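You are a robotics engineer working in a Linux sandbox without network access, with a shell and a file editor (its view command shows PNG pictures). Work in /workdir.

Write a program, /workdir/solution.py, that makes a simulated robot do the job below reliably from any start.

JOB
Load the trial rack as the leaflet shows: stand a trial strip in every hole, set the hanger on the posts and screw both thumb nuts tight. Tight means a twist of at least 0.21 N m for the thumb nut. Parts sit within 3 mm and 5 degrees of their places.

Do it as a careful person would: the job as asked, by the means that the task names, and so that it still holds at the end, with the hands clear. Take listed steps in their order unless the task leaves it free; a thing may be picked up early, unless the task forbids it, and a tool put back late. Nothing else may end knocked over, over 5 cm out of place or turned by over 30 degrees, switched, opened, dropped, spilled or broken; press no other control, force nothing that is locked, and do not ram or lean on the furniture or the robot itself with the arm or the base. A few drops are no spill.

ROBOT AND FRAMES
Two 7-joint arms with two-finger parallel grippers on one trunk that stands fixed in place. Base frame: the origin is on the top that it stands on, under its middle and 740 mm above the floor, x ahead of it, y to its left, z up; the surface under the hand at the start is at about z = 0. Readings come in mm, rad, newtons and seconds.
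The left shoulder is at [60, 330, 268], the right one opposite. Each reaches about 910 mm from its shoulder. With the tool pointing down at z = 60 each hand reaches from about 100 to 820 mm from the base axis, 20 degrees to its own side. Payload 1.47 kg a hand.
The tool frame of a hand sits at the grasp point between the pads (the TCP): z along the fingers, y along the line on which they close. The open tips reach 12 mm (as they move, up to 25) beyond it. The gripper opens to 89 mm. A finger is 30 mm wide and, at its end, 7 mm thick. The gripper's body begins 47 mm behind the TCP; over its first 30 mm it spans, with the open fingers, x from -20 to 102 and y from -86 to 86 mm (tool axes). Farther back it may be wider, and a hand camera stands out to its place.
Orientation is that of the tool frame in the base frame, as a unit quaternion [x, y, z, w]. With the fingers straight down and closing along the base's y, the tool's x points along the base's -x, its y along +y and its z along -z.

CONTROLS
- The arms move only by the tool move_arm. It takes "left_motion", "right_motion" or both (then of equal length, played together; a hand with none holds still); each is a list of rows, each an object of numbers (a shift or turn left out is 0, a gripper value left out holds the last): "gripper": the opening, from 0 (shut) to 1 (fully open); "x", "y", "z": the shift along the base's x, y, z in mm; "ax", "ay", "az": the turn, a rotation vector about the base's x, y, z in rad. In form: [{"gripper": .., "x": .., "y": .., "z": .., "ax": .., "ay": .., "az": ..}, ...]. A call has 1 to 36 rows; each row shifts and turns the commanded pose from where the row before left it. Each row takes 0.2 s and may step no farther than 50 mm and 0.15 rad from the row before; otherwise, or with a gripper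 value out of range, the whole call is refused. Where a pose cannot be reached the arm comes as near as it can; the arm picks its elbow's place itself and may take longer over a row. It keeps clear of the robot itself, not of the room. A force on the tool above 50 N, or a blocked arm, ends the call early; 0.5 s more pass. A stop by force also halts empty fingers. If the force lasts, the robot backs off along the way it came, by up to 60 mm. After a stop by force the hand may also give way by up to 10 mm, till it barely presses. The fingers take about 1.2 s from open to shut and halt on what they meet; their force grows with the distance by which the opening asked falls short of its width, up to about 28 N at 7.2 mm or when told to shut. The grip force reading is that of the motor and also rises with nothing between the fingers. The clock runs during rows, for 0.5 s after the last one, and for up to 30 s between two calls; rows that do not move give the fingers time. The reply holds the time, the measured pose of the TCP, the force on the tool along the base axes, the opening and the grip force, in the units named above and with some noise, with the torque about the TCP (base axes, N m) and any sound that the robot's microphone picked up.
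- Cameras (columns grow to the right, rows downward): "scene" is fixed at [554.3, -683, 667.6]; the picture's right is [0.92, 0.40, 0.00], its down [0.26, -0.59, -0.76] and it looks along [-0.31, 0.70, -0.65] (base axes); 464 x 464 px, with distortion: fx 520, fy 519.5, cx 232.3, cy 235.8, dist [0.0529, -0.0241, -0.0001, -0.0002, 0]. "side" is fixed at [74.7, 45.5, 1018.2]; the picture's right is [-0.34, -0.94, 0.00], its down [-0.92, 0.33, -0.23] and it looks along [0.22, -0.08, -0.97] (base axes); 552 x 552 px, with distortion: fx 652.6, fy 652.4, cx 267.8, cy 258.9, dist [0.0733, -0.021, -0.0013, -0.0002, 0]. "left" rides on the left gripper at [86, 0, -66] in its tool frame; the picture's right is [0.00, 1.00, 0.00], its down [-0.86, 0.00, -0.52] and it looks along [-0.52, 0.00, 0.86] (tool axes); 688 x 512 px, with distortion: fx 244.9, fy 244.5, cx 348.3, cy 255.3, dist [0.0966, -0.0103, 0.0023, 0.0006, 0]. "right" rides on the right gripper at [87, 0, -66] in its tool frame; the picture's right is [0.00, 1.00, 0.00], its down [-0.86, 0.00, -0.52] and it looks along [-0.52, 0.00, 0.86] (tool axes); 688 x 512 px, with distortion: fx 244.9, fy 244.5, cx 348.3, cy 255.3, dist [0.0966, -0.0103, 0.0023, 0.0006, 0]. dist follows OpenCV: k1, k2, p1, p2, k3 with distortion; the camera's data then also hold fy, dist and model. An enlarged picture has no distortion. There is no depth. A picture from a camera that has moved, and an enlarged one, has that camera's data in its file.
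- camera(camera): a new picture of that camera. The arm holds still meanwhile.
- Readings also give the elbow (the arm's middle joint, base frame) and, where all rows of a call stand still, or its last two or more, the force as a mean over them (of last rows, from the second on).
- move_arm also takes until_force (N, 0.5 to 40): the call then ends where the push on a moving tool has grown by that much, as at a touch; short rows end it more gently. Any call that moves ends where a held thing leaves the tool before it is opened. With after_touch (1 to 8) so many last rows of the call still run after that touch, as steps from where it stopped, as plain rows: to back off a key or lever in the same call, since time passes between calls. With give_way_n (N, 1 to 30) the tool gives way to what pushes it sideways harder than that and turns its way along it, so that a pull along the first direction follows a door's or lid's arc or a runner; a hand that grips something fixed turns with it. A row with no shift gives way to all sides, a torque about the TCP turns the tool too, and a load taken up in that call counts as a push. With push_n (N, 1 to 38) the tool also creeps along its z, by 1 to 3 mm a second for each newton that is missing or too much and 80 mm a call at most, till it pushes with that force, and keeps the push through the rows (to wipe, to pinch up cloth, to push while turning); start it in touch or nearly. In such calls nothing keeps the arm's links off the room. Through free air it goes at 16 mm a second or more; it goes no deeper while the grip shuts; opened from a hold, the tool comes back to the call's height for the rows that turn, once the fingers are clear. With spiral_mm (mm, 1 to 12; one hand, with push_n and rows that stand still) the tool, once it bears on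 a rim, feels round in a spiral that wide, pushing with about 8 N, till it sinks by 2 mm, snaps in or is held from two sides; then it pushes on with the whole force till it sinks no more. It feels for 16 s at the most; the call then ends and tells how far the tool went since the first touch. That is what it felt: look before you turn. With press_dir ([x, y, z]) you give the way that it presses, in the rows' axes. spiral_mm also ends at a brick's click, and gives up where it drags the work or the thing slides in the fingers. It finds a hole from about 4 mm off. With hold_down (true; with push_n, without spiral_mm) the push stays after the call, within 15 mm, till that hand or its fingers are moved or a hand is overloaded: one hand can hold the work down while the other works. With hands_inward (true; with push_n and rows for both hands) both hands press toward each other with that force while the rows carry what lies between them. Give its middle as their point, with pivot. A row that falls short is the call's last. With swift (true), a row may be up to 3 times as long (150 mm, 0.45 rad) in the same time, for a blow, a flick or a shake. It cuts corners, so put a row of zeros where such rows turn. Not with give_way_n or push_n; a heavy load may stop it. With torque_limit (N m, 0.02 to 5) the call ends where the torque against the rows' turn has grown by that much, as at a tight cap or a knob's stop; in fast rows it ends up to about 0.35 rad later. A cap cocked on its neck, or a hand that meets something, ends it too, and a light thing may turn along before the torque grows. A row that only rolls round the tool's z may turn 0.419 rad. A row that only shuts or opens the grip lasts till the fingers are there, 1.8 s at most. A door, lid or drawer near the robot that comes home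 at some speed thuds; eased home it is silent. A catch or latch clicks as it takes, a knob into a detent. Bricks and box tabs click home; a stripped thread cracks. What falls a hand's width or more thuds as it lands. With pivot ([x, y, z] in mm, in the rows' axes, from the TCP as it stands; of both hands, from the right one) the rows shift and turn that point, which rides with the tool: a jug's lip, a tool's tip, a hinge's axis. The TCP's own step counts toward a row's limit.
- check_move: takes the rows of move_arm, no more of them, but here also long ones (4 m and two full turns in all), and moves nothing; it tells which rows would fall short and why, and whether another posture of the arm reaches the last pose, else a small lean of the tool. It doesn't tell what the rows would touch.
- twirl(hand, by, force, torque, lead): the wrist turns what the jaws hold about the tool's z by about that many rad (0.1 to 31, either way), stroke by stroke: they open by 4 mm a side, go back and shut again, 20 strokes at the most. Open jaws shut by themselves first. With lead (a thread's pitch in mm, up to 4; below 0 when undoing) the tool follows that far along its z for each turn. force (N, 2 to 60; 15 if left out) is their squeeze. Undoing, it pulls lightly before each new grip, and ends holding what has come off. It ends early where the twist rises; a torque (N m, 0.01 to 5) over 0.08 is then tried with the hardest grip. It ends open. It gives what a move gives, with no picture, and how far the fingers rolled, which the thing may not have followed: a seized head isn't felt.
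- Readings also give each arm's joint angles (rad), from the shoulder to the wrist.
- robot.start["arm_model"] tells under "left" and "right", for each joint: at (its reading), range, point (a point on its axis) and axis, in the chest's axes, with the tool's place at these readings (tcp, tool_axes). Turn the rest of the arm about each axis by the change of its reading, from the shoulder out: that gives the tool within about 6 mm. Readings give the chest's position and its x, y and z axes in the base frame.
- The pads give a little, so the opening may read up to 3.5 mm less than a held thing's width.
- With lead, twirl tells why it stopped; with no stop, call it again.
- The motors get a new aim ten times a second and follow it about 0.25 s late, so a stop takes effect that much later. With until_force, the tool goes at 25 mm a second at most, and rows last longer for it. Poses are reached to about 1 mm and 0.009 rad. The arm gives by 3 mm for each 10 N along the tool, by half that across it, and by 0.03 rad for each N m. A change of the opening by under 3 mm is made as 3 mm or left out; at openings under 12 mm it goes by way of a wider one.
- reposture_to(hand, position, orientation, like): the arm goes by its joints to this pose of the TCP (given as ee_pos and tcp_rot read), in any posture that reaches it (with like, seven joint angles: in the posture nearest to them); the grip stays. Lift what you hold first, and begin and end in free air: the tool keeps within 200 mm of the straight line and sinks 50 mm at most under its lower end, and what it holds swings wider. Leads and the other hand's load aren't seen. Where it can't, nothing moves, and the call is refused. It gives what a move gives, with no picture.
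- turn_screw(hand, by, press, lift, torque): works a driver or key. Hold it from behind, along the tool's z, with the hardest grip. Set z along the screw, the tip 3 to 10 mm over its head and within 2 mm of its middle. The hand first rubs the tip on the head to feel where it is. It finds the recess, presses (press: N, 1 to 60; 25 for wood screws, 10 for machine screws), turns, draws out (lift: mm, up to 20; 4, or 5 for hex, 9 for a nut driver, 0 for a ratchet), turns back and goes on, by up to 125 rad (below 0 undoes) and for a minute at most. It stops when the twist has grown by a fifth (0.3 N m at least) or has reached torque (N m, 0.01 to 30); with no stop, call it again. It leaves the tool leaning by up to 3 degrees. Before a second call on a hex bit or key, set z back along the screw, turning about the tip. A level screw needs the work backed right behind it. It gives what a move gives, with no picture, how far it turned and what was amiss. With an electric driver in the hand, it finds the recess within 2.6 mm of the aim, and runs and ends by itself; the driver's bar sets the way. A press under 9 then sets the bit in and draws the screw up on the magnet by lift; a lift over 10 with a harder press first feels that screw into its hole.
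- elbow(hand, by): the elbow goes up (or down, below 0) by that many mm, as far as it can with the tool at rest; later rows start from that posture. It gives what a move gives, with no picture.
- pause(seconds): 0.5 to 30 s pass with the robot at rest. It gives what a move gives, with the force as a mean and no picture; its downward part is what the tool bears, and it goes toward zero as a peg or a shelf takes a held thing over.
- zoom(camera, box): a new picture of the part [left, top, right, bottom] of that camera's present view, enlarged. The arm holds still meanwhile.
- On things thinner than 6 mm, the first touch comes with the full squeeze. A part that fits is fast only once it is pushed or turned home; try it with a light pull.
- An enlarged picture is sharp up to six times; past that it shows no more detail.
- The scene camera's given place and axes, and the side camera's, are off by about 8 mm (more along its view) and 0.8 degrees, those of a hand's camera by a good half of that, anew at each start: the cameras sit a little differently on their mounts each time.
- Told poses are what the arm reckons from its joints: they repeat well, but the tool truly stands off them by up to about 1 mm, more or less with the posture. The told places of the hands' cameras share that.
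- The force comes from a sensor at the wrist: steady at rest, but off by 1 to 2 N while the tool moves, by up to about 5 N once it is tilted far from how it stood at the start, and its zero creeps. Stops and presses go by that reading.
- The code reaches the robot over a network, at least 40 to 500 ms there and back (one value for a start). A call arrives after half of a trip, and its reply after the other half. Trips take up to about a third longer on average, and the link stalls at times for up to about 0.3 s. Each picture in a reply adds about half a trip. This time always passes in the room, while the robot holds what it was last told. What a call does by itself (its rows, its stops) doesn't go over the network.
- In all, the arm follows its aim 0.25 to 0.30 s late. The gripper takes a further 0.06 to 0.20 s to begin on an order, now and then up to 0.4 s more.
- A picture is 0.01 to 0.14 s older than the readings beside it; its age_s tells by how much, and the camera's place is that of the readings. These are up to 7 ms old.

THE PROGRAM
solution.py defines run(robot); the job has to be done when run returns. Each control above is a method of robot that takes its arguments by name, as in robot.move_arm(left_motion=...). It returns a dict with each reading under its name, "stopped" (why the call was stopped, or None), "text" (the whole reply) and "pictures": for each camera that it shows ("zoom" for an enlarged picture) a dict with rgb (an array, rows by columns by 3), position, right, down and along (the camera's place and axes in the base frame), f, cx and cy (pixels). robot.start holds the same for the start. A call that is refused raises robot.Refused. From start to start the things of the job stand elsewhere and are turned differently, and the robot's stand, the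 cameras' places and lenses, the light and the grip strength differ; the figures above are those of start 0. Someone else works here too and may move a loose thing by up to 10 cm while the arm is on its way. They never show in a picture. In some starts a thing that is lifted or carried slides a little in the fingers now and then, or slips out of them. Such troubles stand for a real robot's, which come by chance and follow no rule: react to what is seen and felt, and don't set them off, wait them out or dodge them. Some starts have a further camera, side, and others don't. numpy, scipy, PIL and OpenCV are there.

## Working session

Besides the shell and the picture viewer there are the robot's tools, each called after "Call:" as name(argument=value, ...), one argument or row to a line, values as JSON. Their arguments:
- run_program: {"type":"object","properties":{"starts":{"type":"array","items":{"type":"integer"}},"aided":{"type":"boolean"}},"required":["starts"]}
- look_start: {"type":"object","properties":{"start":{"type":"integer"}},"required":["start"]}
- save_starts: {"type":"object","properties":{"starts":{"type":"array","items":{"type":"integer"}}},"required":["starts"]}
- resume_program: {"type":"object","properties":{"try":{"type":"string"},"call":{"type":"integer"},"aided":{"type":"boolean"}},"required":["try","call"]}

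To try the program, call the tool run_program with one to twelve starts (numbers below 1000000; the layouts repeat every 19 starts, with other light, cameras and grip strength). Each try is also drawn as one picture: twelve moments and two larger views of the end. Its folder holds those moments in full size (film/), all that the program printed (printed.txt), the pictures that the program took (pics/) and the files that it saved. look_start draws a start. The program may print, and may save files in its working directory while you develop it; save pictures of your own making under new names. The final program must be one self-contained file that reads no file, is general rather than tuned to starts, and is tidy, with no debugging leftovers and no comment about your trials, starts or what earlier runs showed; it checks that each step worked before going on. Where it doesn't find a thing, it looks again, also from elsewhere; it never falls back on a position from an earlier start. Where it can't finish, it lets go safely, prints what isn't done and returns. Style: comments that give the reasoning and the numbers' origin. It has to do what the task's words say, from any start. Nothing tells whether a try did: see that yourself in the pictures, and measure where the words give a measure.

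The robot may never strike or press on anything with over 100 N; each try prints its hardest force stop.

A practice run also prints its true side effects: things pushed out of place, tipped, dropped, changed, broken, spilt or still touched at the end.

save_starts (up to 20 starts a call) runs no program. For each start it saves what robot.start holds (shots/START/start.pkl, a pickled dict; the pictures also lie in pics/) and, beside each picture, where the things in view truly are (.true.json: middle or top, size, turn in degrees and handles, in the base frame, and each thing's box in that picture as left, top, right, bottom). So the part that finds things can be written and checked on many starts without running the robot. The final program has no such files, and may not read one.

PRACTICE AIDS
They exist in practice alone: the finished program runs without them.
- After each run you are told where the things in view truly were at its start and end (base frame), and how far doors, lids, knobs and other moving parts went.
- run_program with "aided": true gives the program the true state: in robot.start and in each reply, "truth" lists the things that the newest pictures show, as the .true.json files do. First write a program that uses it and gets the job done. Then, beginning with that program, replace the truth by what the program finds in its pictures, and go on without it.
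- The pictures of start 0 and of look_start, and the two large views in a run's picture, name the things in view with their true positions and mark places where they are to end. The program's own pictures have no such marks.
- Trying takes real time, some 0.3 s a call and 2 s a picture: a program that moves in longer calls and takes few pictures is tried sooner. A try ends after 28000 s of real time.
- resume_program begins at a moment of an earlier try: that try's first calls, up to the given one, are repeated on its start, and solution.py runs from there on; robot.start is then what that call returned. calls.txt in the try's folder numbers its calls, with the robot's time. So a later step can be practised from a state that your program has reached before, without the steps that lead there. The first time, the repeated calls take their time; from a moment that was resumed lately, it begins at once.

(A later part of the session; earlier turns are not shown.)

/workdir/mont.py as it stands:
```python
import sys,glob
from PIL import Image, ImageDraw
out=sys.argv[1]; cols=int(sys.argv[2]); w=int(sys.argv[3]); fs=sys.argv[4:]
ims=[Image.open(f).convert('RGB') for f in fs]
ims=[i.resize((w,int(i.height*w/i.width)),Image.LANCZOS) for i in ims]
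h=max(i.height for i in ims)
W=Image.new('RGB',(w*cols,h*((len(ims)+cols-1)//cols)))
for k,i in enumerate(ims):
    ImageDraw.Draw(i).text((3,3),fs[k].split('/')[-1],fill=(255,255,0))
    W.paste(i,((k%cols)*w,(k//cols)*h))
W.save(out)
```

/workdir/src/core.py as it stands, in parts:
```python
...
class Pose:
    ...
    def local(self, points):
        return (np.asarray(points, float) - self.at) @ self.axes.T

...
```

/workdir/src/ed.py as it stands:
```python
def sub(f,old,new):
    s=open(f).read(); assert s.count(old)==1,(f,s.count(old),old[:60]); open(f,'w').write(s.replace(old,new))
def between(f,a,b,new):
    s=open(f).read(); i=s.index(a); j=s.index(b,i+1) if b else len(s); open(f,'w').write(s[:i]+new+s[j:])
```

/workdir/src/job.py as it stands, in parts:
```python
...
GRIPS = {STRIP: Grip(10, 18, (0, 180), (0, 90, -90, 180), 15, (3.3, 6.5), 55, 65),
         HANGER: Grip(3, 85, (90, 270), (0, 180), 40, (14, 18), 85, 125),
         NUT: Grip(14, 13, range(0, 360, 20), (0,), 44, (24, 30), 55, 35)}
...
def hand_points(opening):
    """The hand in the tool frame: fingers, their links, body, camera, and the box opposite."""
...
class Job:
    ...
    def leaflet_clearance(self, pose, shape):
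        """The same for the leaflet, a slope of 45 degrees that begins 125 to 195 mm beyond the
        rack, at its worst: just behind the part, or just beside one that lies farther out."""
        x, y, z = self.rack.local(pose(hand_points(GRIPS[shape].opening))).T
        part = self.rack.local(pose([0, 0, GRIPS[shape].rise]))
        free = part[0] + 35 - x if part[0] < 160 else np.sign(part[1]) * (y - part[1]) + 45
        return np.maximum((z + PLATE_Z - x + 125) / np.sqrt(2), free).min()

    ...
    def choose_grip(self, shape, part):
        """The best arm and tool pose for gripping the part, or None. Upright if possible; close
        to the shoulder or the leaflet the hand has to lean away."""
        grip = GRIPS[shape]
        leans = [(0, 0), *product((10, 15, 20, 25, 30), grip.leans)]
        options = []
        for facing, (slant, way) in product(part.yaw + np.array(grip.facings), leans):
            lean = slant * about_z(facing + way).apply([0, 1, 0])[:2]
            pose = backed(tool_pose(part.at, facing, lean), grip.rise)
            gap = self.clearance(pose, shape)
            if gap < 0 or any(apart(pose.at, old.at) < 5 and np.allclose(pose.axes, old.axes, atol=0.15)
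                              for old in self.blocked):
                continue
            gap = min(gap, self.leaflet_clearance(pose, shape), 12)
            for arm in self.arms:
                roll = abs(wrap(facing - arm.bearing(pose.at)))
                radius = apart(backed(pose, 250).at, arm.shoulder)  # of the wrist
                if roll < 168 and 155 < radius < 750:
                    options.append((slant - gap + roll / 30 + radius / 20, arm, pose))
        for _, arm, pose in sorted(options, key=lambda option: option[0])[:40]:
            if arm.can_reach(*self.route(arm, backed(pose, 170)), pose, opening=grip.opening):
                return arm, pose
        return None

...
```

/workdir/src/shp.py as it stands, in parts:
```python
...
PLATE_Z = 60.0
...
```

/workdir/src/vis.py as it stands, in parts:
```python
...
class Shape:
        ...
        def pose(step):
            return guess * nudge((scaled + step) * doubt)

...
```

```bash
cd /workdir/src; sed -n 331,800p job.py; cat dev.py mk.sh t6.py
```

```text
        giver.grip(GRIPS[STRIP].opening)
        taker.move(pose.moved([0, -side * 100, 0]))
        return taker

    def stand_strip(self, hole):
        arm = self.pick_up(STRIP)
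        if arm.shape is STRIP:
            arm = self.hand_over(arm)
        self.park(self.other(arm))
        facing = arm.rack.yaw + arm.side * 90

        def sight(early):
            # Over the rack's centre line the strip's end shows against bare plate.
            camera = (arm.camera_in_tool * arm.mount).at
            backdrop = arm.rack([0, arm.side * np.clip(arm.side * hole[1] - 32, -45, 26), 0])
            end = arm.held([81, 0, 0])
            self.travel(arm, tool_pose(backdrop, facing) * Pose(-end - 0.38 * (end - camera)))
            view = arm.look(arm.pose(end + [15, 0, 0]), 50)
            self.refind_rack(arm, view)
            seen, share = HANGING.fit(view, arm.pose * arm.held, (2, 2, 0, 0, 0, 0))
            if share < 0.75:
                raise Retry("the strip's end did not show clearly")
            # The picture gives the line of sight to the end, and the length its place on it.
            ray = arm.pose.local(seen([81, 0, 0])) - camera
            end = camera + ray * (end[2] + early - camera[2]) / ray[2]
            tilt = np.degrees(np.arctan2(end[0] - 1, end[2] - TIP + 9))
            tilt -= np.clip(tilt, -1.5, 1.5)  # that much may be the handover's sideways error
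            arm.held = hanging(end, tilt)
            end = arm.held([81, 0, -1])
            upright = Pose([0, 0, 0], Rot.from_euler("y", -tilt, degrees=True))
            return tool_pose(arm.rack(hole), facing) * upright * Pose(-end), end

        self.seat(arm, sight, STRIP_DEPTH, 38)
        arm.grip(12.5)
        arm.move(arm.pose.at_height(200))

    def strip_stands(self, hole):
        arm = self.nearest_arm()
        self.travel(arm, tool_pose(arm.rack(hole + 140 * UP), arm.rack.yaw + arm.side * 90))
        view = arm.look(arm.rack(hole), 60)
        probes = hole + np.array([[(x, 0, z) for z in range(14, 30)] for x in (0, -5.5, 5.5)])
        middle, *sides = view.sample(colour, arm.rack(probes)).mean(axis=1)
        return np.linalg.norm(middle - sides, axis=1).min() > 0.2

    def nearest_arm(self):
        arm = min(self.arms, key=lambda arm: apart(arm.pose.at, self.rack.at))
        self.park(self.other(arm))
        return arm

    def set_hanger(self):
        arm = self.pick_up(HANGER)
        self.hanger = None

        def sight(_):
            self.travel(arm, hanger_place(arm.rack, STUD_Z + 25) * arm.held.inverse())
            view = arm.look(arm.pose(arm.held.at), 100)
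            self.refind_rack(arm, view)
            self.refind_held(arm, view, (3, 3, 3, 1, 1, 2))
            return hanger_place(arm.rack, STUD_Z) * arm.held.inverse(), arm.held.at

        self.seat(arm, sight, STUD_Z - SHOULDER_Z, 15)
        self.hanger = hanger_place(arm.rack, SHOULDER_Z)
        arm.grip(36)

    def hanger_sits(self):
        arm = self.nearest_arm()
        place = self.hanger = hanger_place(arm.rack, SHOULDER_Z)
        facing = arm.rack.yaw + (0 if abs(arm.pose.yaw) < 90 else 180)
        self.travel(arm, tool_pose(place(180 * UP), facing) * Pose([50, 0, 0]))
        view = arm.look(place.at - 20 * UP, 100)
        seen, share = HANGER.fit(view, place, (2, 2, 3, 0, 2, 1))
        return share > 0.35 and np.linalg.norm(seen.at - place.at) < 4

    def start_nut(self, end):
        arm = self.pick_up(NUT)
        facing = np.mean(free_arc(arm, end))

        def sight(_):
            # A little short of the stud, so that the same picture shows both.
            level = Pose([0, 0, 0], arm.held.rot.inv())
            rot = about_z(facing - level.yaw) * level.rot
            stud = Pose(stud_top(arm.rack, end), about_z(facing + 180))
            self.travel(arm, Pose(stud([12, 0, 22]), rot) * Pose(-arm.held([0, 0, -14])))
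            view = arm.look(stud([6, 0, 18]), 50)
            self.refind_held(arm, view, (2, 2, 2, 0, 0, 0))
            seen, share = STUD.fit(view, stud, (2, 2, 0, 0, 0, 0))
            bore = arm.held([0, 0, -14])
            return Pose((seen if share > 0.7 else stud).at, rot) * Pose(-bore), bore

        self.seat(arm, sight, 9, 6)
        arm.grip(37)

    def find_nut(self, end):
        """The pose of the nut on the post at that end, or None. The arm from the other side
        looks, because it has the longer stroke for turning that nut."""
        arm = self.arms[end > 0]
        self.park(self.other(arm))
        stud = stud_top(arm.rack, end)
        self.travel(arm, tool_pose(stud + 80 * UP, np.mean(free_arc(arm, end))), 37)
        nut, share = NUT.fit_lower(arm.look(stud, 35), Pose(stud + 8 * UP), (2, 2, 3, 0, 0, 0))
        return nut if share > 0.6 and apart(nut.at, stud) < 5 else None

    def tighten(self, end):
        arm = self.arms[end > 0]
        nut = self.find_nut(end)
        if not nut:
            raise Retry("the nut did not show on its post")
        first, last = free_arc(arm, end)
        goal = tool_pose(nut.at, first).at_height(SHOULDER_Z + TIP + 7)
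        arm.move(backed(goal, 35))
        if arm.feel(goal) > 3:
            raise Retry("the fingers did not go round the nut")
        arm.settle([0, 0, TIP], nut.at)
        for _ in range(int(10 * 360 / (first - last))):
            arm.grip(0)
            snug = arm.turn(last - first, 0.15, torque_limit=0.1)
            arm.grip(37)
            arm.turn((first - arm.pose.yaw + 20) % 360 - 20, 0.4)
            if snug:
                break
        arm.rest()
        zero = arm.read("wrist_torque")[2]
        arm.grip(0)
        for _ in range(30):
            arm.turn(-4, 0.03)
            self.twists[end] = max(self.twists[end], arm.read("wrist_torque")[2] - zero)
            if self.twists[end] > 0.33:
                break
        arm.grip(37)

    def nut_tight(self, end):
        if self.twists[end] < 0.27:
            return False
        nut = self.find_nut(end) or self.find_nut(end)
        if not nut or nut.at[2] > SHOULDER_Z + 17 + 3:
            raise GiveUp("the nut is tight, but it was not seen down on the hanger")
        return True

    def attempt(self, step, done, *arguments):
        """Repeats the step until it is seen to be done. A part that fails twice is gripped anew."""
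        for number in range(9):
            try:
                if number and not self.holder() and done(*arguments):
                    return
                if number % 2 == 0:
                    self.put_back()
                if number < 8:
                    step(*arguments)
            except (Retry, self.robot.Refused) as trouble:
                print(f"Trying again: {trouble}.")
                for arm in self.arms:
                    arm.raise_elbow()
        raise GiveUp("it failed again and again")


def hanging(end, tilt):
    """Tool-frame pose of a strip that hangs with its end there, tilted toward the camera."""
    straight = Rot.from_matrix([[0, 0, 1], [0, -1, 0], [1, 0, 0]])
    return Pose(end, Rot.from_euler("y", tilt, degrees=True) * straight) * Pose([-81, 0, 0])


def hanger_place(rack, z):
    """The hanger over the posts, its underside at that height and its hook open to the
    side of the seven strips."""
    return rack * Pose([0, 0, z + HANGER.thickness - PLATE_Z], about_z(90))


def stud_top(rack, end):
    return rack([0, end * POST_Y, STUD_Z - PLATE_Z])


def free_arc(arm, end):
    """The longest clockwise run of facings over the post at that end in which the camera stays
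    50 degrees from the hook, and the wrist 20 degrees from its stop."""
    outward = arm.bearing(stud_top(arm.rack, end))
    hook = wrap(arm.rack.yaw - end * 90 - outward)
    return max(outward + np.array([(155, hook + 50), (hook - 50, -155)]),
               key=lambda arc: arc[0] - arc[1])


def backed(pose, distance):
    """The tool pose drawn back along the fingers."""
    return pose * Pose([0, 0, -distance])


def carried(pose, before, after):
    """The tool pose, moved along with a part that looks the same after half a turn."""
    turn = about_z(wrap(2 * (after.yaw - before.yaw)) / 2)
    return Pose(after.at, turn) * pose.moved(-before.at)


KIT_RADIUS = 470.0
# TCP places (x, y, z) and facings for the left hand; mirrored for the right.
LOOKOUTS = [[(290, 420, 330, 90), (290, 170, 330, 90)],
            [(500, 330, 330, 90), (470, 110, 330, 90), (190, 110, 330, 90)],
            [(290, 420, 290, 0), (290, 230, 290, 0), (290, 60, 290, 0)]]


def run(robot):
    job = Job(robot)
    steps = [("finding the rack", job.find_rack, lambda: all(arm.rack for arm in job.arms))]
    steps += [(f"strip {number}", job.stand_strip, job.strip_stands, hole)
              for number, hole in enumerate(HOLES, 1)]
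    steps += [("the hanger", job.set_hanger, job.hanger_sits)]
    for name, end in (("left", 1), ("right", -1)):
        steps += [(f"putting on the {name} nut", job.start_nut, job.find_nut, end),
                  (f"tightening the {name} nut", job.tighten, job.nut_tight, end)]
    try:
        while steps:
            job.attempt(*steps[0][1:])
            steps.pop(0)
        print("Done: the rack is loaded and both nuts are tight.")
    except GiveUp as reason:
        print(f"Stopped, because {reason}. Not done: {', '.join(step[0] for step in steps)}.")
    with suppress(Retry, robot.Refused):
        job.put_back()
    for arm in job.arms:
        with suppress(Retry, robot.Refused):
            job.park(arm)


# ---------------- development wrapper
import pickle,sys,traceback,builtins,time
np.set_printoptions(precision=2,suppress=True,linewidth=250)
def log(*a):
    with open('log.txt','a') as f: builtins.print(*a,file=f)
def print(*a): log('PRINT',*a); builtins.print('[%d]'%N[0],*a)
six=lambda p:np.r_[p.at,p.rot.as_rotvec(degrees=True)]
N=[0]; PICS=[]; TRUTH={}; JOB=[]
def where():
    f=sys._getframe(2); o=[]
    while f and f.f_code.co_name not in('run','attempt'): o.append(f.f_code.co_name); f=f.f_back
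    return '<'.join(x for x in o if x not in('play','w'))
class Proxy:
    def __init__(s,r): s.r=r; s.start=r.start; s.Refused=r.Refused; s.seen=set(); s.last=r.start; s.note(r.start,True)
    def note(s,r,quiet=False):
        for t in r.get('truth',[]):
            k=(t['name'],tuple(t['centre']),t['yaw'],t['tilt'])
            if k not in s.seen and not quiet: log('      T',*k)
            s.seen.add(k)
    def __getattr__(s,k):
        def call(**kw):
            w=where()
            try: r=getattr(s.r,k)(**kw)
            except Exception as e: log('EXC',k,w,e); raise
            N[0]+=1
            h=kw['hand'] if 'hand' in kw else 'left' if 'left_motion' in kw or kw.get('camera')=='left' else 'right' if 'right_motion' in kw or 'camera' in kw else sys._getframe(1).f_locals['self'].name
            if k=='zoom':
                a=[a for a in JOB[0].arms if a.name==h][0]
                PICS.append(dict({q:v for q,v in r['pictures']['zoom'].items() if q!='rgb'},n=N[0],cam=h,tag=w,mount=six(a.mount),tool=six(a.pose),held=a.held and six(a.held),rack=a.rack and six(a.rack),truth=r.get('truth'))); log(N[0],'ZOOM',len(PICS)-1,h,w); s.note(r)
            elif k=='check_move': log(N[0],'check',h,r['text'][:170].replace('\n',' ') if 'fall short' in r['text'] else 'ok')
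            else:
                P=Pose(r[h+'_ee_pos'],Rot.from_quat(r[h+'_tcp_rot'])); f,l=facing_and_lean(P)
                ex=[x for x in r['text'].split('\n') if x and not x.startswith(('left','right','chest','clock','stopped','truth','head'))]
                log(N[0],'%.0f'%r['clock'],h[0].upper(),w,P.at,'%.1f'%f,l.round(1),'F',*r[h+'_ft_force'],'Tz',r[h+'_wrist_torque'][2],'op',r[h+'_opening'],'q','%.1f,%.1f,%.1f'%tuple(np.array(r[h+'_joint angles'])[[0,2,6]]),'el',*np.round(r[h+'_elbow']).astype(int),'STOP '+r['stopped'][:70] if r['stopped'] else '',*ex)
            return r
        return call
_fit=Shape.fit
def fit(s,views,guess,*a,**k):
    p,q=_fit(s,views,guess,*a,**k)
    if 'fit_lower' not in where(): log('      fit',s.name,p.at,'yaw %.1f'%p.yaw,'d',six(guess.inverse()*p),'share %.2f'%q)
    return p,q
Shape.fit=fit
_fl=Shape.fit_lower
def fit_lower(s,views,guess,*a,**k):
    p,q=_fl(s,views,guess,*a,**k); log('      fit',s.name,p.at,'yaw %.1f'%p.yaw,'d',six(guess.inverse()*p),'share %.2f'%q)
    return p,q
Shape.fit_lower=fit_lower
_init=Job.__init__
def init(s,r): _init(s,r); JOB.append(s)
Job.__init__=init
_nl=Job.note_leads
def nl(s,shape,*a):
    r=_nl(s,shape,*a); log('      leads',shape.name,[l.at.round().astype(int).tolist() for l in s.leads[shape]]); return r
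Job.note_leads=nl
_run=run
def run(robot):
    t0=time.time()
    try: (globals().get('test') or _run)(Proxy(robot))
    except Exception: print(traceback.format_exc()[-900:])
    finally: pickle.dump(PICS,open('log.pkl','wb')); builtins.print('real %.0f s'%(time.time()-t0))
#!/bin/bash
# mk.sh [test file]: assemble solution.py with the development wrapper
cd /workdir/src; cat core.py vis.py shp.py arm.py job.py dev.py $1 > ../solution.py; python3 -m pyflakes ../solution.py 2>/dev/null | grep -i undefined; python3 -c "exec(open('../solution.py').read())"
def test(robot):
    job = Job(robot)
    job.attempt(job.find_rack, lambda: True)
    L=job.leads[STRIP]; job.leads[STRIP]=[L[0],L[5],L[-1]]
    for hole in HOLES[[0,1,6]]: job.attempt(job.stand_strip, job.strip_stands, hole)
    job.attempt(job.set_hanger, job.hanger_sits)
    for end in (1,-1):
        job.attempt(job.start_nut, job.find_nut, end); job.attempt(job.tighten, job.nut_tight, end)
    job.park(*job.arms); print(job.twists)
```

```bash
cd /workdir/src; cat g1.py ds.py ed.py slides.py; cat ../z.sh; time python3 g1.py
```

```text
import pickle,glob,json
exec(open('../solution.py').read().split('# ---------------- dev')[0])
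np.set_printoptions(precision=0,suppress=True)
class R: pass
for s in range(19):
    r=R(); r.start=pickle.load(open(f'../shots/{s}/start.pkl','rb')); r.check_move=lambda **k:{'text':''}
    T={}
    for f in glob.glob(f'../shots/{s}/pics/*.true.json'):
        for t in json.load(open(f))['things']: T[(t['name'],tuple(t['centre']))]=t
    st=np.array([k[1] for k in T if 'strip' in k[0]]); m=st[:,1].mean(); l=st[st[:,1]>m]; rr=st[st[:,1]<m]
    j=Job(r); j.rack=Pose([round(st[:,0].mean()/50)*50+5,(l[:,1].mean()+rr[:,1].mean())/2,60])
    H=[Pose([*k[1][:2],3],about_z(t['yaw'])) for k,t in T.items() if 'hanger' in k[0]][0]; o=[]
    for k,t in T.items():
        sh=STRIP if 'strip' in k[0] else NUT if 'nut' in k[0] else HANGER
        j.hanger=hanger_place(j.rack,112) if sh is NUT else H
        c=j.choose_grip(sh,Pose([*k[1][:2],15 if sh is STRIP else GRIPS[sh].top],about_z(0 if sh is NUT else t['yaw'])))
        if not c: o.append((k,'NONE')); continue
        f,le=facing_and_lean(c[1]); g=j.clearance(c[1],sh),j.leaflet_clearance(c[1],sh); le=np.linalg.norm(le)
        if sh is not STRIP or le>1 or min(g)<12 or c[0].side*k[1][1]<0: o.append('%s(%d,%d) %s f%d l%d g%d/%d'%(sh.name[0],*k[1][:2],c[0].name[0],f,round(le),min(g[0],99),min(g[1],99)))
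    print(s,*o,sep=' | ')
import glob,pickle,os,time
D=os.path.dirname(os.path.abspath(__file__))
exec(open(D+'/main.py').read() if os.path.exists(D+'/main.py') else ''.join(open(D+'/'+f).read() for f in('core.py','vis.py','shp.py')))
np.set_printoptions(precision=2,suppress=True,linewidth=170)
I=Pose([0,0,0])
def load(pat='../runs/01[67]_start*'):
    for d in sorted(glob.glob(pat)):
        L,T=pickle.load(open(d+'/log.pkl','rb'))[:2]; yield int(d.split('start')[1]),L,T
def tile(ims,cols,out):
    h=max(i.shape[0] for i in ims); w=max(i.shape[1] for i in ims); rows=-(-len(ims)//cols)
    W=np.zeros((rows*h,cols*w,3),np.uint8)
    for k,i in enumerate(ims):
        i=np.nan_to_num(i).clip(0,255).astype(np.uint8); i=i if i.ndim==3 else np.dstack([i]*3)
        W[k//cols*h:k//cols*h+i.shape[0],k%cols*w:k%cols*w+i.shape[1]]=i
    cv2.imwrite(out,W[...,::-1])
def patch(v,pose,hx,hy,res,tint=None):
    x,y=np.meshgrid(np.arange(-hx,hx,res),np.arange(hy,-hy,-res)); return v.sample(tint or(lambda r:r),pose(np.dstack([x,y,0*x])))
six=lambda p:np.r_[p.at,p.rot.as_rotvec(degrees=True)]
def views(run):
    """dev: list of (meta, View) of a run with the dev wrapper"""
    d='/workdir/runs/'+run; L=pickle.load(open(d+'/log.pkl','rb'))
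    fs=sorted(glob.glob(d+'/pics/*zoom.png'),key=lambda f:int(os.path.basename(f).split('_')[0]))
    for m,f in zip(L,fs[len(fs)-len(L):]): m['file']=f
    return L
def view(m):
    return View(dict(m,rgb=cv2.imread(m['file'])[...,::-1]),nudge(m['mount']))
def proj(v,P):
    r=v.pose.local(P)@v.lens.T; return r[...,:2]/r[...,2:]
def draw(im,v,P,c=(0,255,0),k=1):
    for p in np.reshape(proj(v,P),(-1,2)): cv2.circle(im,tuple(int(round((x+.5)*k-.5)) for x in p),1,c,-1)
def sub(f,old,new):
    s=open(f).read(); assert s.count(old)==1,(f,s.count(old),old[:60]); open(f,'w').write(s.replace(old,new))
def between(f,a,b,new):
    s=open(f).read(); i=s.index(a); j=s.index(b,i+1) if b else len(s); open(f,'w').write(s[:i]+new+s[j:])
from ds import *
import sys
for d in sorted(glob.glob('../runs/%s_start*'%sys.argv[1])):
    run=os.path.basename(d); o=[]
    for m in pickle.load(open(d+'/log.pkl','rb')):
        if m['held'] is None or not m['truth']: continue
        T=nudge(m['tool']); k='hanger' if 'hanger' in m['tag'] else 'nut' if 'nut' in m['tag'] else 'strip'
        c=[t for t in m['truth'] if k in t['name']]
        if not c: continue
        t=min(c,key=lambda t:np.linalg.norm(T.local(t['centre'])-[0,0,30])); p=T.local(t['centre'])
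        exp={'hanger':22,'nut':20,'strip':20 if 'hand_over' in m['tag'] else 52}[k]; et=90 if k=='strip' else 0
        if np.linalg.norm(p-[0,0,exp])>4 or abs(t['tilt']-et)>2: o.append((m['n'],k,m['tag'].split('<')[1],p.round().tolist(),t['tilt']))
    print(run,*o[:8],sep='\n   ')
#!/bin/bash
# z.sh cols width run:idx ...
c=$1; w=$2; shift 2; fs=""
for a in "$@"; do r=${a%%:*}; for i in $(echo ${a##*:} | tr , ' '); do fs="$fs $(ls -v /workdir/runs/$r/pics/*zoom.png | sed -n "$((i+1))p")"; done; done
python3 /workdir/mont.py /workdir/v/m1.png $c $w $fs
0 | s(368,-255) r f83 l0 g11/68 | h(124,-46) r f-13 l0 g23/99 | n(217,-35) r f59 l0 g24/99 | n(572,-225) r f-80 l0 g89/-2
1 | s(368,211) l f-89 l0 g11/34 | s(317,-253) r f85 l0 g10/69 | h(169,-38) r f2 l0 g15/99 | n(148,144) l f-59 l0 g42/99 | n(109,-233) r f59 l15 g11/99
2 | s(368,211) l f-89 l0 g11/34 | h(204,-51) r f-4 l0 g15/99 | n(234,103) l f160 l15 g6/99 | n(112,-82) r f20 l0 g11/99
3 | s(362,-204) r f81 l0 g10/72 | h(188,-34) r f130 l0 g36/99 | n(474,5) l f-40 l0 g22/-12 | n(194,128) l f-59 l0 g36/99
4 | s(367,-203) r f85 l0 g10/69 | h(201,-9) r f33 l0 g17/99 | n(442,142) l f-19 l0 g1/2 | n(90,-157) r f80 l0 g22/99
5 | s(360,211) l f-91 l0 g11/39 | h(199,-34) r f4 l0 g15/99 | n(107,-183) r f80 l10 g41/99 | n(96,95) l f-80 l0 g5/99
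6 | s(418,161) l f-89 l0 g11/34 | h(230,-100) r f0 l0 g15/99 | n(259,41) r f119 l0 g9/99 | n(159,-91) r f59 l0 g27/99
7 | s(367,-203) r f85 l0 g11/69 | s(401,-203) r f85 l0 g11/45 | h(251,37) l f0 l0 g15/99 | n(196,195) l f-40 l0 g24/99 | n(489,-77) l f-160 l0 g9/0
8 | s(316,262) l f-89 l0 g11/99 | s(367,-203) r f85 l0 g11/69 | s(401,-203) r f85 l0 g11/45 | h(235,29) l f2 l0 g15/99 | n(209,193) l f-40 l0 g14/99 | n(437,85) l f0 l10 g6/-13
9 | s(418,211) l f-89 l0 g11/34 | h(113,-135) r f108 l0 g28/99 | n(599,234) l f99 l20 g99/13 | n(460,-119) r f40 l0 g10/-2
10 | s(367,-153) r f85 l0 g10/69 | s(401,-153) r f85 l0 g10/45 | h(205,54) l f-26 l0 g15/99 | n(377,428) l f20 l0 g99/48 | n(462,87) l f-40 l0 g10/-3
11 | s(368,211) l f-89 l0 g11/34 | h(158,11) l f-2 l0 g15/99 | n(129,209) l f-59 l10 g32/99 | n(40,-147) r f40 l0 g32/99
12 | s(367,-203) r f85 l0 g10/69 | s(401,-203) r f85 l0 g10/45 | h(134,-104) r f106 l0 g30/99 | n(221,145) l f-59 l0 g24/99 | n(411,-284) r f0 l0 g99/26
13 | s(368,111) l f-89 l0 g11/34 | h(131,-179) r f-5 l0 g32/99 | n(169,10) l f-80 l0 g25/99 | n(392,-218) r f-59 l0 g0/0
14 | s(392,314) l f-83 l0 g11/51 | s(371,-153) r f83 l0 g9/66 | s(401,-153) r f85 l0 g10/45 | h(249,63) l f-2 l0 g15/99 | n(183,269) l f-20 l10 g26/99 | n(140,49) l f-40 l0 g21/99
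15 | s(368,161) l f-89 l0 g11/34 | h(171,-41) r f7 l0 g15/99 | n(363,303) l f0 l0 g99/25 | n(69,-163) r f59 l0 g36/99
16 | s(318,111) l f-89 l0 g11/34 | s(170,-359) r f-92 l10 g1/99 | s(199,-358) r f-92 l10 g22/99 | s(355,-353) r f-83 l0 g60/11 | h(140,-55) r f0 l0 g15/99 | n(69,-217) r f80 l10 g6/99 | n(377,-177) r f-140 l0 g2/-6
17 | s(368,161) l f-89 l0 g11/34 | h(176,-61) r f-1 l0 g15/99 | n(407,34) l f-40 l0 g7/0 | n(68,-180) r f59 l10 g35/99
18 | s(368,211) l f-89 l0 g11/34 | h(183,-39) r f-22 l0 g15/99 | n(428,-4) r f40 l0 g26/-15 | n(94,112) l f-80 l0 g19/99
real	0m17.152s
user	0m16.235s
sys	0m0.114s
```

View /workdir/start0/pics/000_scene.png

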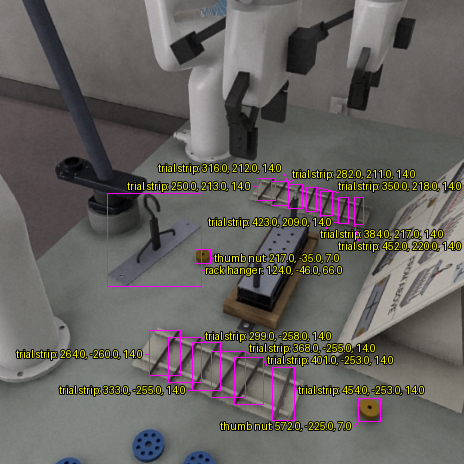

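```bash
cd /workdir; ls shots/3/pics; python3 mont.py v/m1.png 3 1500 shots/3/pics/*scene.png shots/8/pics/*scene.png shots/18/pics/*scene.png shots/16/pics/*scene.png shots/4/pics/*scene.png shots/13/pics/*scene.png
```

```text
000_left.json
000_left.png
000_left.true.json
000_right.json
000_right.png
000_right.true.json
000_scene.json
000_scene.png
000_scene.true.json
000_side.json
000_side.png
000_side.true.json
```

View /workdir/v/m1.png

```text
read_image /workdir/v/m1.png failed: ret.returncode=1, ret.stderr=b'convert: the picture is 4500x3000 pixels; each side may be at most 4096\n'
```

```bash
cd /workdir; python3 mont.py v/m1.png 3 500 shots/3/pics/*scene.png shots/8/pics/*scene.png shots/18/pics/*scene.png shots/16/pics/*scene.png shots/4/pics/*scene.png shots/13/pics/*scene.png
```

```text
(no output)
```

View /workdir/v/m1.png

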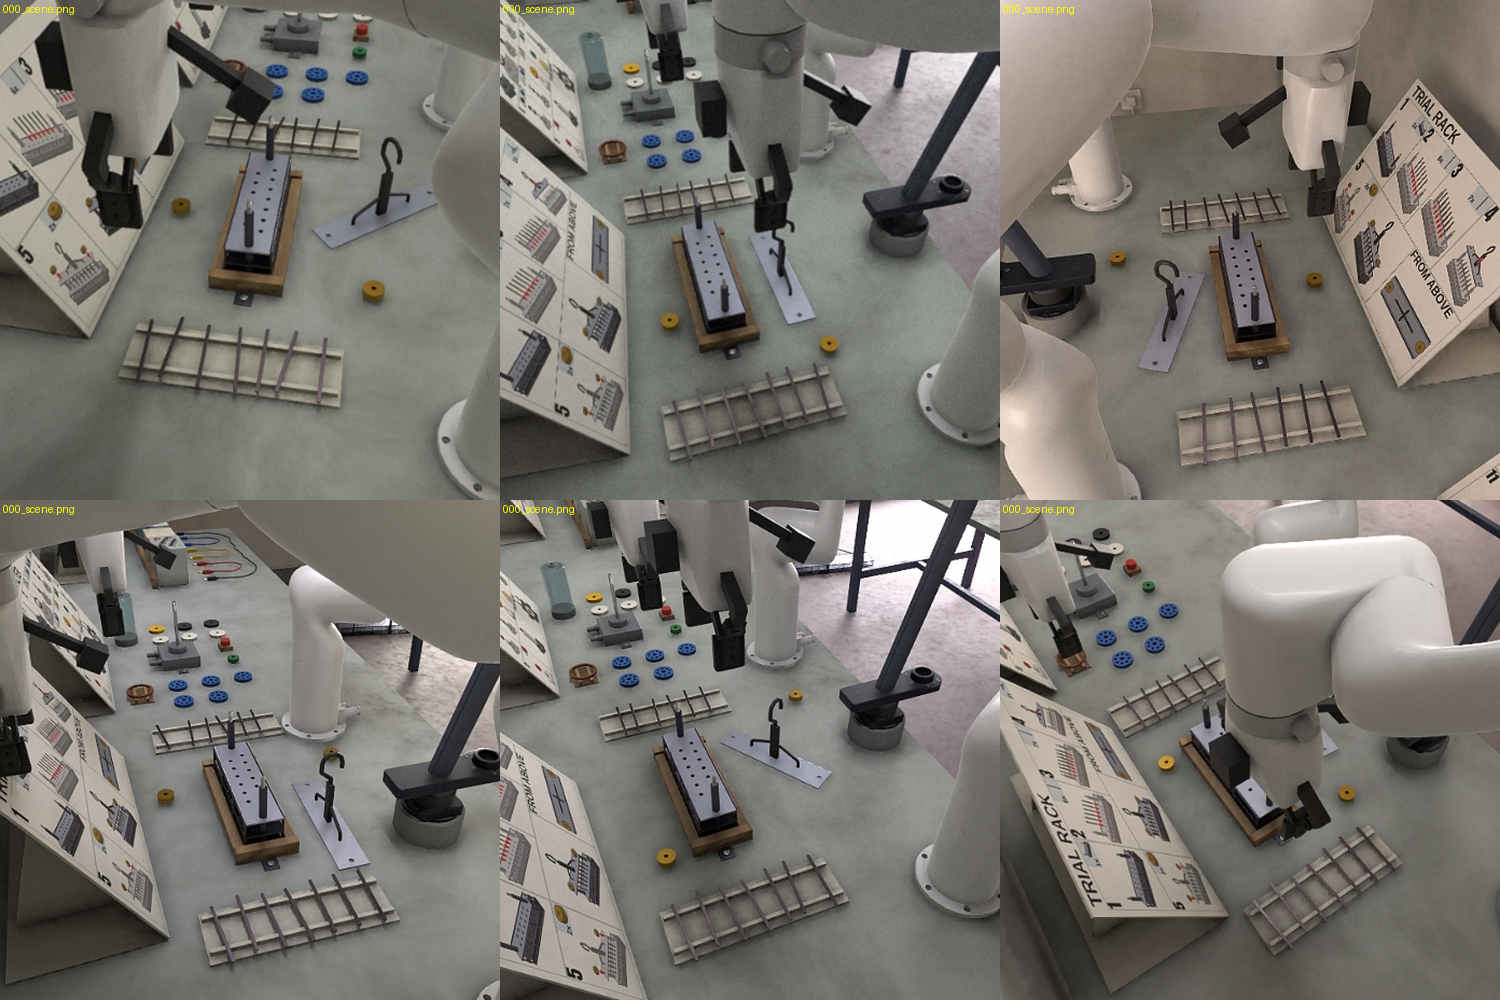

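```bash
cd /workdir/src; python3 - <<'E'
from ed import *
sub('job.py','free = part[0] + 35 - x if','free = part[0] + 50 - x if')
sub('job.py','''            gap = min(gap, self.leaflet_clearance(pose, shape), 12)
''','''            gap = min(gap, self.leaflet_clearance(pose, shape))
            cost = slant + np.interp(gap, (-40, 8, 25), (100, 6, 0))
''')
sub('job.py','slant - gap + roll / 30','cost + roll / 30')
E
./mk.sh t6.py; python3 g1.py
```

```text
0 | h(124,-46) r f-13 l0 g23/99 | n(217,-35) r f59 l0 g24/99 | n(572,-225) r f-120 l15 g80/9
1 | h(169,-38) r f-178 l0 g30/99 | n(148,144) l f-59 l0 g42/99 | n(109,-233) r f59 l15 g11/99
2 | h(204,-51) r f176 l0 g32/99 | n(234,103) l f160 l15 g6/99 | n(112,-82) r f80 l0 g8/99
3 | h(188,-34) r f130 l0 g36/99 | n(474,5) l f-40 l0 g22/-12 | n(194,128) l f-59 l0 g36/99
4 | h(201,-9) l f-147 l0 g33/99 | n(442,142) l f-19 l0 g1/2 | n(90,-157) r f59 l0 g44/99
5 | h(199,-34) r f-176 l0 g30/99 | n(107,-183) r f80 l10 g41/99 | n(96,95) l f0 l0 g8/99
6 | h(230,-100) r f-179 l0 g43/99 | n(259,41) r f119 l0 g9/99 | n(159,-91) r f59 l0 g27/99
7 | h(251,37) l f-179 l0 g39/99 | n(196,195) l f-59 l0 g44/99 | n(489,-77) l f-160 l0 g9/6
8 | h(235,29) l f-178 l0 g43/99 | n(209,193) l f-59 l0 g31/99 | n(437,85) l f0 l10 g6/-13
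9 | h(113,-135) r f108 l0 g28/99 | n(599,234) l f99 l20 g99/13 | n(460,-119) r f-140 l0 g10/5
10 | h(205,54) l f-26 l0 g15/99 | n(377,428) l f20 l0 g99/48 | n(462,87) l f-40 l0 g10/-3
11 | h(158,11) l f177 l0 g21/99 | n(129,209) l f-59 l10 g32/99 | n(40,-147) r f40 l0 g32/99
12 | h(134,-104) r f106 l0 g30/99 | n(221,145) l f-59 l0 g24/99 | n(411,-284) r f0 l0 g99/26
13 | h(131,-179) r f-5 l0 g32/99 | n(169,10) l f-80 l0 g25/99 | n(392,-218) r f-59 l0 g0/9
14 | h(249,63) l f177 l0 g39/99 | n(183,269) l f-20 l10 g26/99 | n(140,49) l f-40 l0 g21/99
15 | h(171,-41) r f-173 l0 g30/99 | n(363,303) l f0 l0 g99/25 | n(69,-163) r f59 l0 g36/99
16 | s(170,-359) r f-92 l15 g6/99 | s(199,-358) r f-92 l10 g22/99 | h(140,-55) r f0 l0 g15/99 | n(69,-217) r f80 l15 g15/99 | n(377,-177) r f-140 l0 g2/-6
17 | h(176,-61) r f179 l0 g30/99 | n(407,34) r f140 l0 g7/7 | n(68,-180) r f59 l10 g35/99
18 | h(183,-39) r f158 l0 g30/99 | n(428,-4) r f40 l0 g26/-15 | n(94,112) l f-80 l0 g19/99
```

```bash
cd /workdir/src; python3 - <<'E'
from ed import *
between('job.py','    def leaflet_clearance','    # ---- finding things','''    def leaflet_clearance(self, pose, shape):
        """The same for the leaflet, a slope of 45 degrees that begins 125 to 195 mm beyond the
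        rack, at its worst: 50 mm behind the part, or as close beside one that lies to the side."""
        x, y, z = self.rack.local(pose(hand_points(GRIPS[shape].opening))).T
        part_x, part_y, _ = self.rack.local(pose([0, 0, GRIPS[shape].rise]))
        above = (z + PLATE_Z - x + 125) / np.sqrt(2)
        gaps = [above + max(0, part_x + 50 - 125) / np.sqrt(2)] if part_x < 160 else []
        if abs(part_y) > 130 or not gaps:
            gaps.append(np.maximum(above, np.sign(part_y) * (y - part_y) + 50))
        return np.min(gaps)

''')
E
./mk.sh t6.py; python3 g1.py
```

```text
0 | h(124,-46) r f-13 l0 g23/99 | n(217,-35) r f59 l0 g24/99 | n(572,-225) r f-80 l10 g90/7
1 | h(169,-38) r f-178 l0 g30/99 | n(148,144) l f-59 l0 g42/99 | n(109,-233) r f59 l15 g11/99
2 | h(204,-51) r f176 l0 g32/99 | n(234,103) l f160 l15 g6/99 | n(112,-82) r f80 l0 g8/99
3 | h(188,-34) r f130 l0 g36/99 | n(474,5) l f-40 l0 g22/12 | n(194,128) l f-59 l0 g36/99
4 | h(201,-9) l f-147 l0 g33/99 | n(442,142) l f-19 l0 g1/11 | n(90,-157) r f59 l0 g44/99
5 | h(199,-34) r f-176 l0 g30/99 | n(107,-183) r f80 l10 g41/99 | n(96,95) l f0 l0 g8/99
6 | h(230,-100) r f-179 l0 g43/99 | n(259,41) r f119 l0 g9/99 | n(159,-91) r f59 l0 g27/99
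7 | h(251,37) l f-179 l0 g39/99 | n(196,195) l f-59 l0 g44/99 | n(489,-77) r f40 l0 g27/12
8 | h(235,29) l f-178 l0 g43/99 | n(209,193) l f-59 l0 g31/99 | n(437,85) l f0 l10 g6/-8
9 | h(113,-135) r f108 l0 g28/99 | n(599,234) l f99 l15 g99/8 | n(460,-119) r f40 l0 g10/12
10 | h(205,54) l f-26 l0 g15/99 | n(377,428) l f20 l0 g99/48 | n(462,87) l f0 l0 g13/13
11 | h(158,11) l f177 l0 g21/99 | n(129,209) l f-59 l10 g32/99 | n(40,-147) r f40 l0 g32/99
12 | h(134,-104) r f106 l0 g30/99 | n(221,145) l f-59 l0 g24/99 | n(411,-284) r f0 l0 g99/26
13 | h(131,-179) r f-5 l0 g32/99 | n(169,10) l f-80 l0 g25/99 | n(392,-218) r f-59 l0 g0/9
14 | h(249,63) l f177 l0 g39/99 | n(183,269) l f-20 l10 g26/99 | n(140,49) l f-40 l0 g21/99
15 | h(171,-41) r f-173 l0 g30/99 | n(363,303) l f0 l0 g99/25 | n(69,-163) r f59 l0 g36/99
16 | s(170,-359) r f-92 l15 g6/99 | s(199,-358) r f-92 l10 g22/99 | h(140,-55) r f0 l0 g15/99 | n(69,-217) r f80 l15 g15/99 | n(377,-177) r f0 l0 g28/13
17 | h(176,-61) r f179 l0 g30/99 | n(407,34) l f0 l0 g8/13 | n(68,-180) r f59 l10 g35/99
18 | h(183,-39) r f158 l0 g30/99 | n(428,-4) r f40 l0 g26/12 | n(94,112) l f-80 l0 g19/99
```

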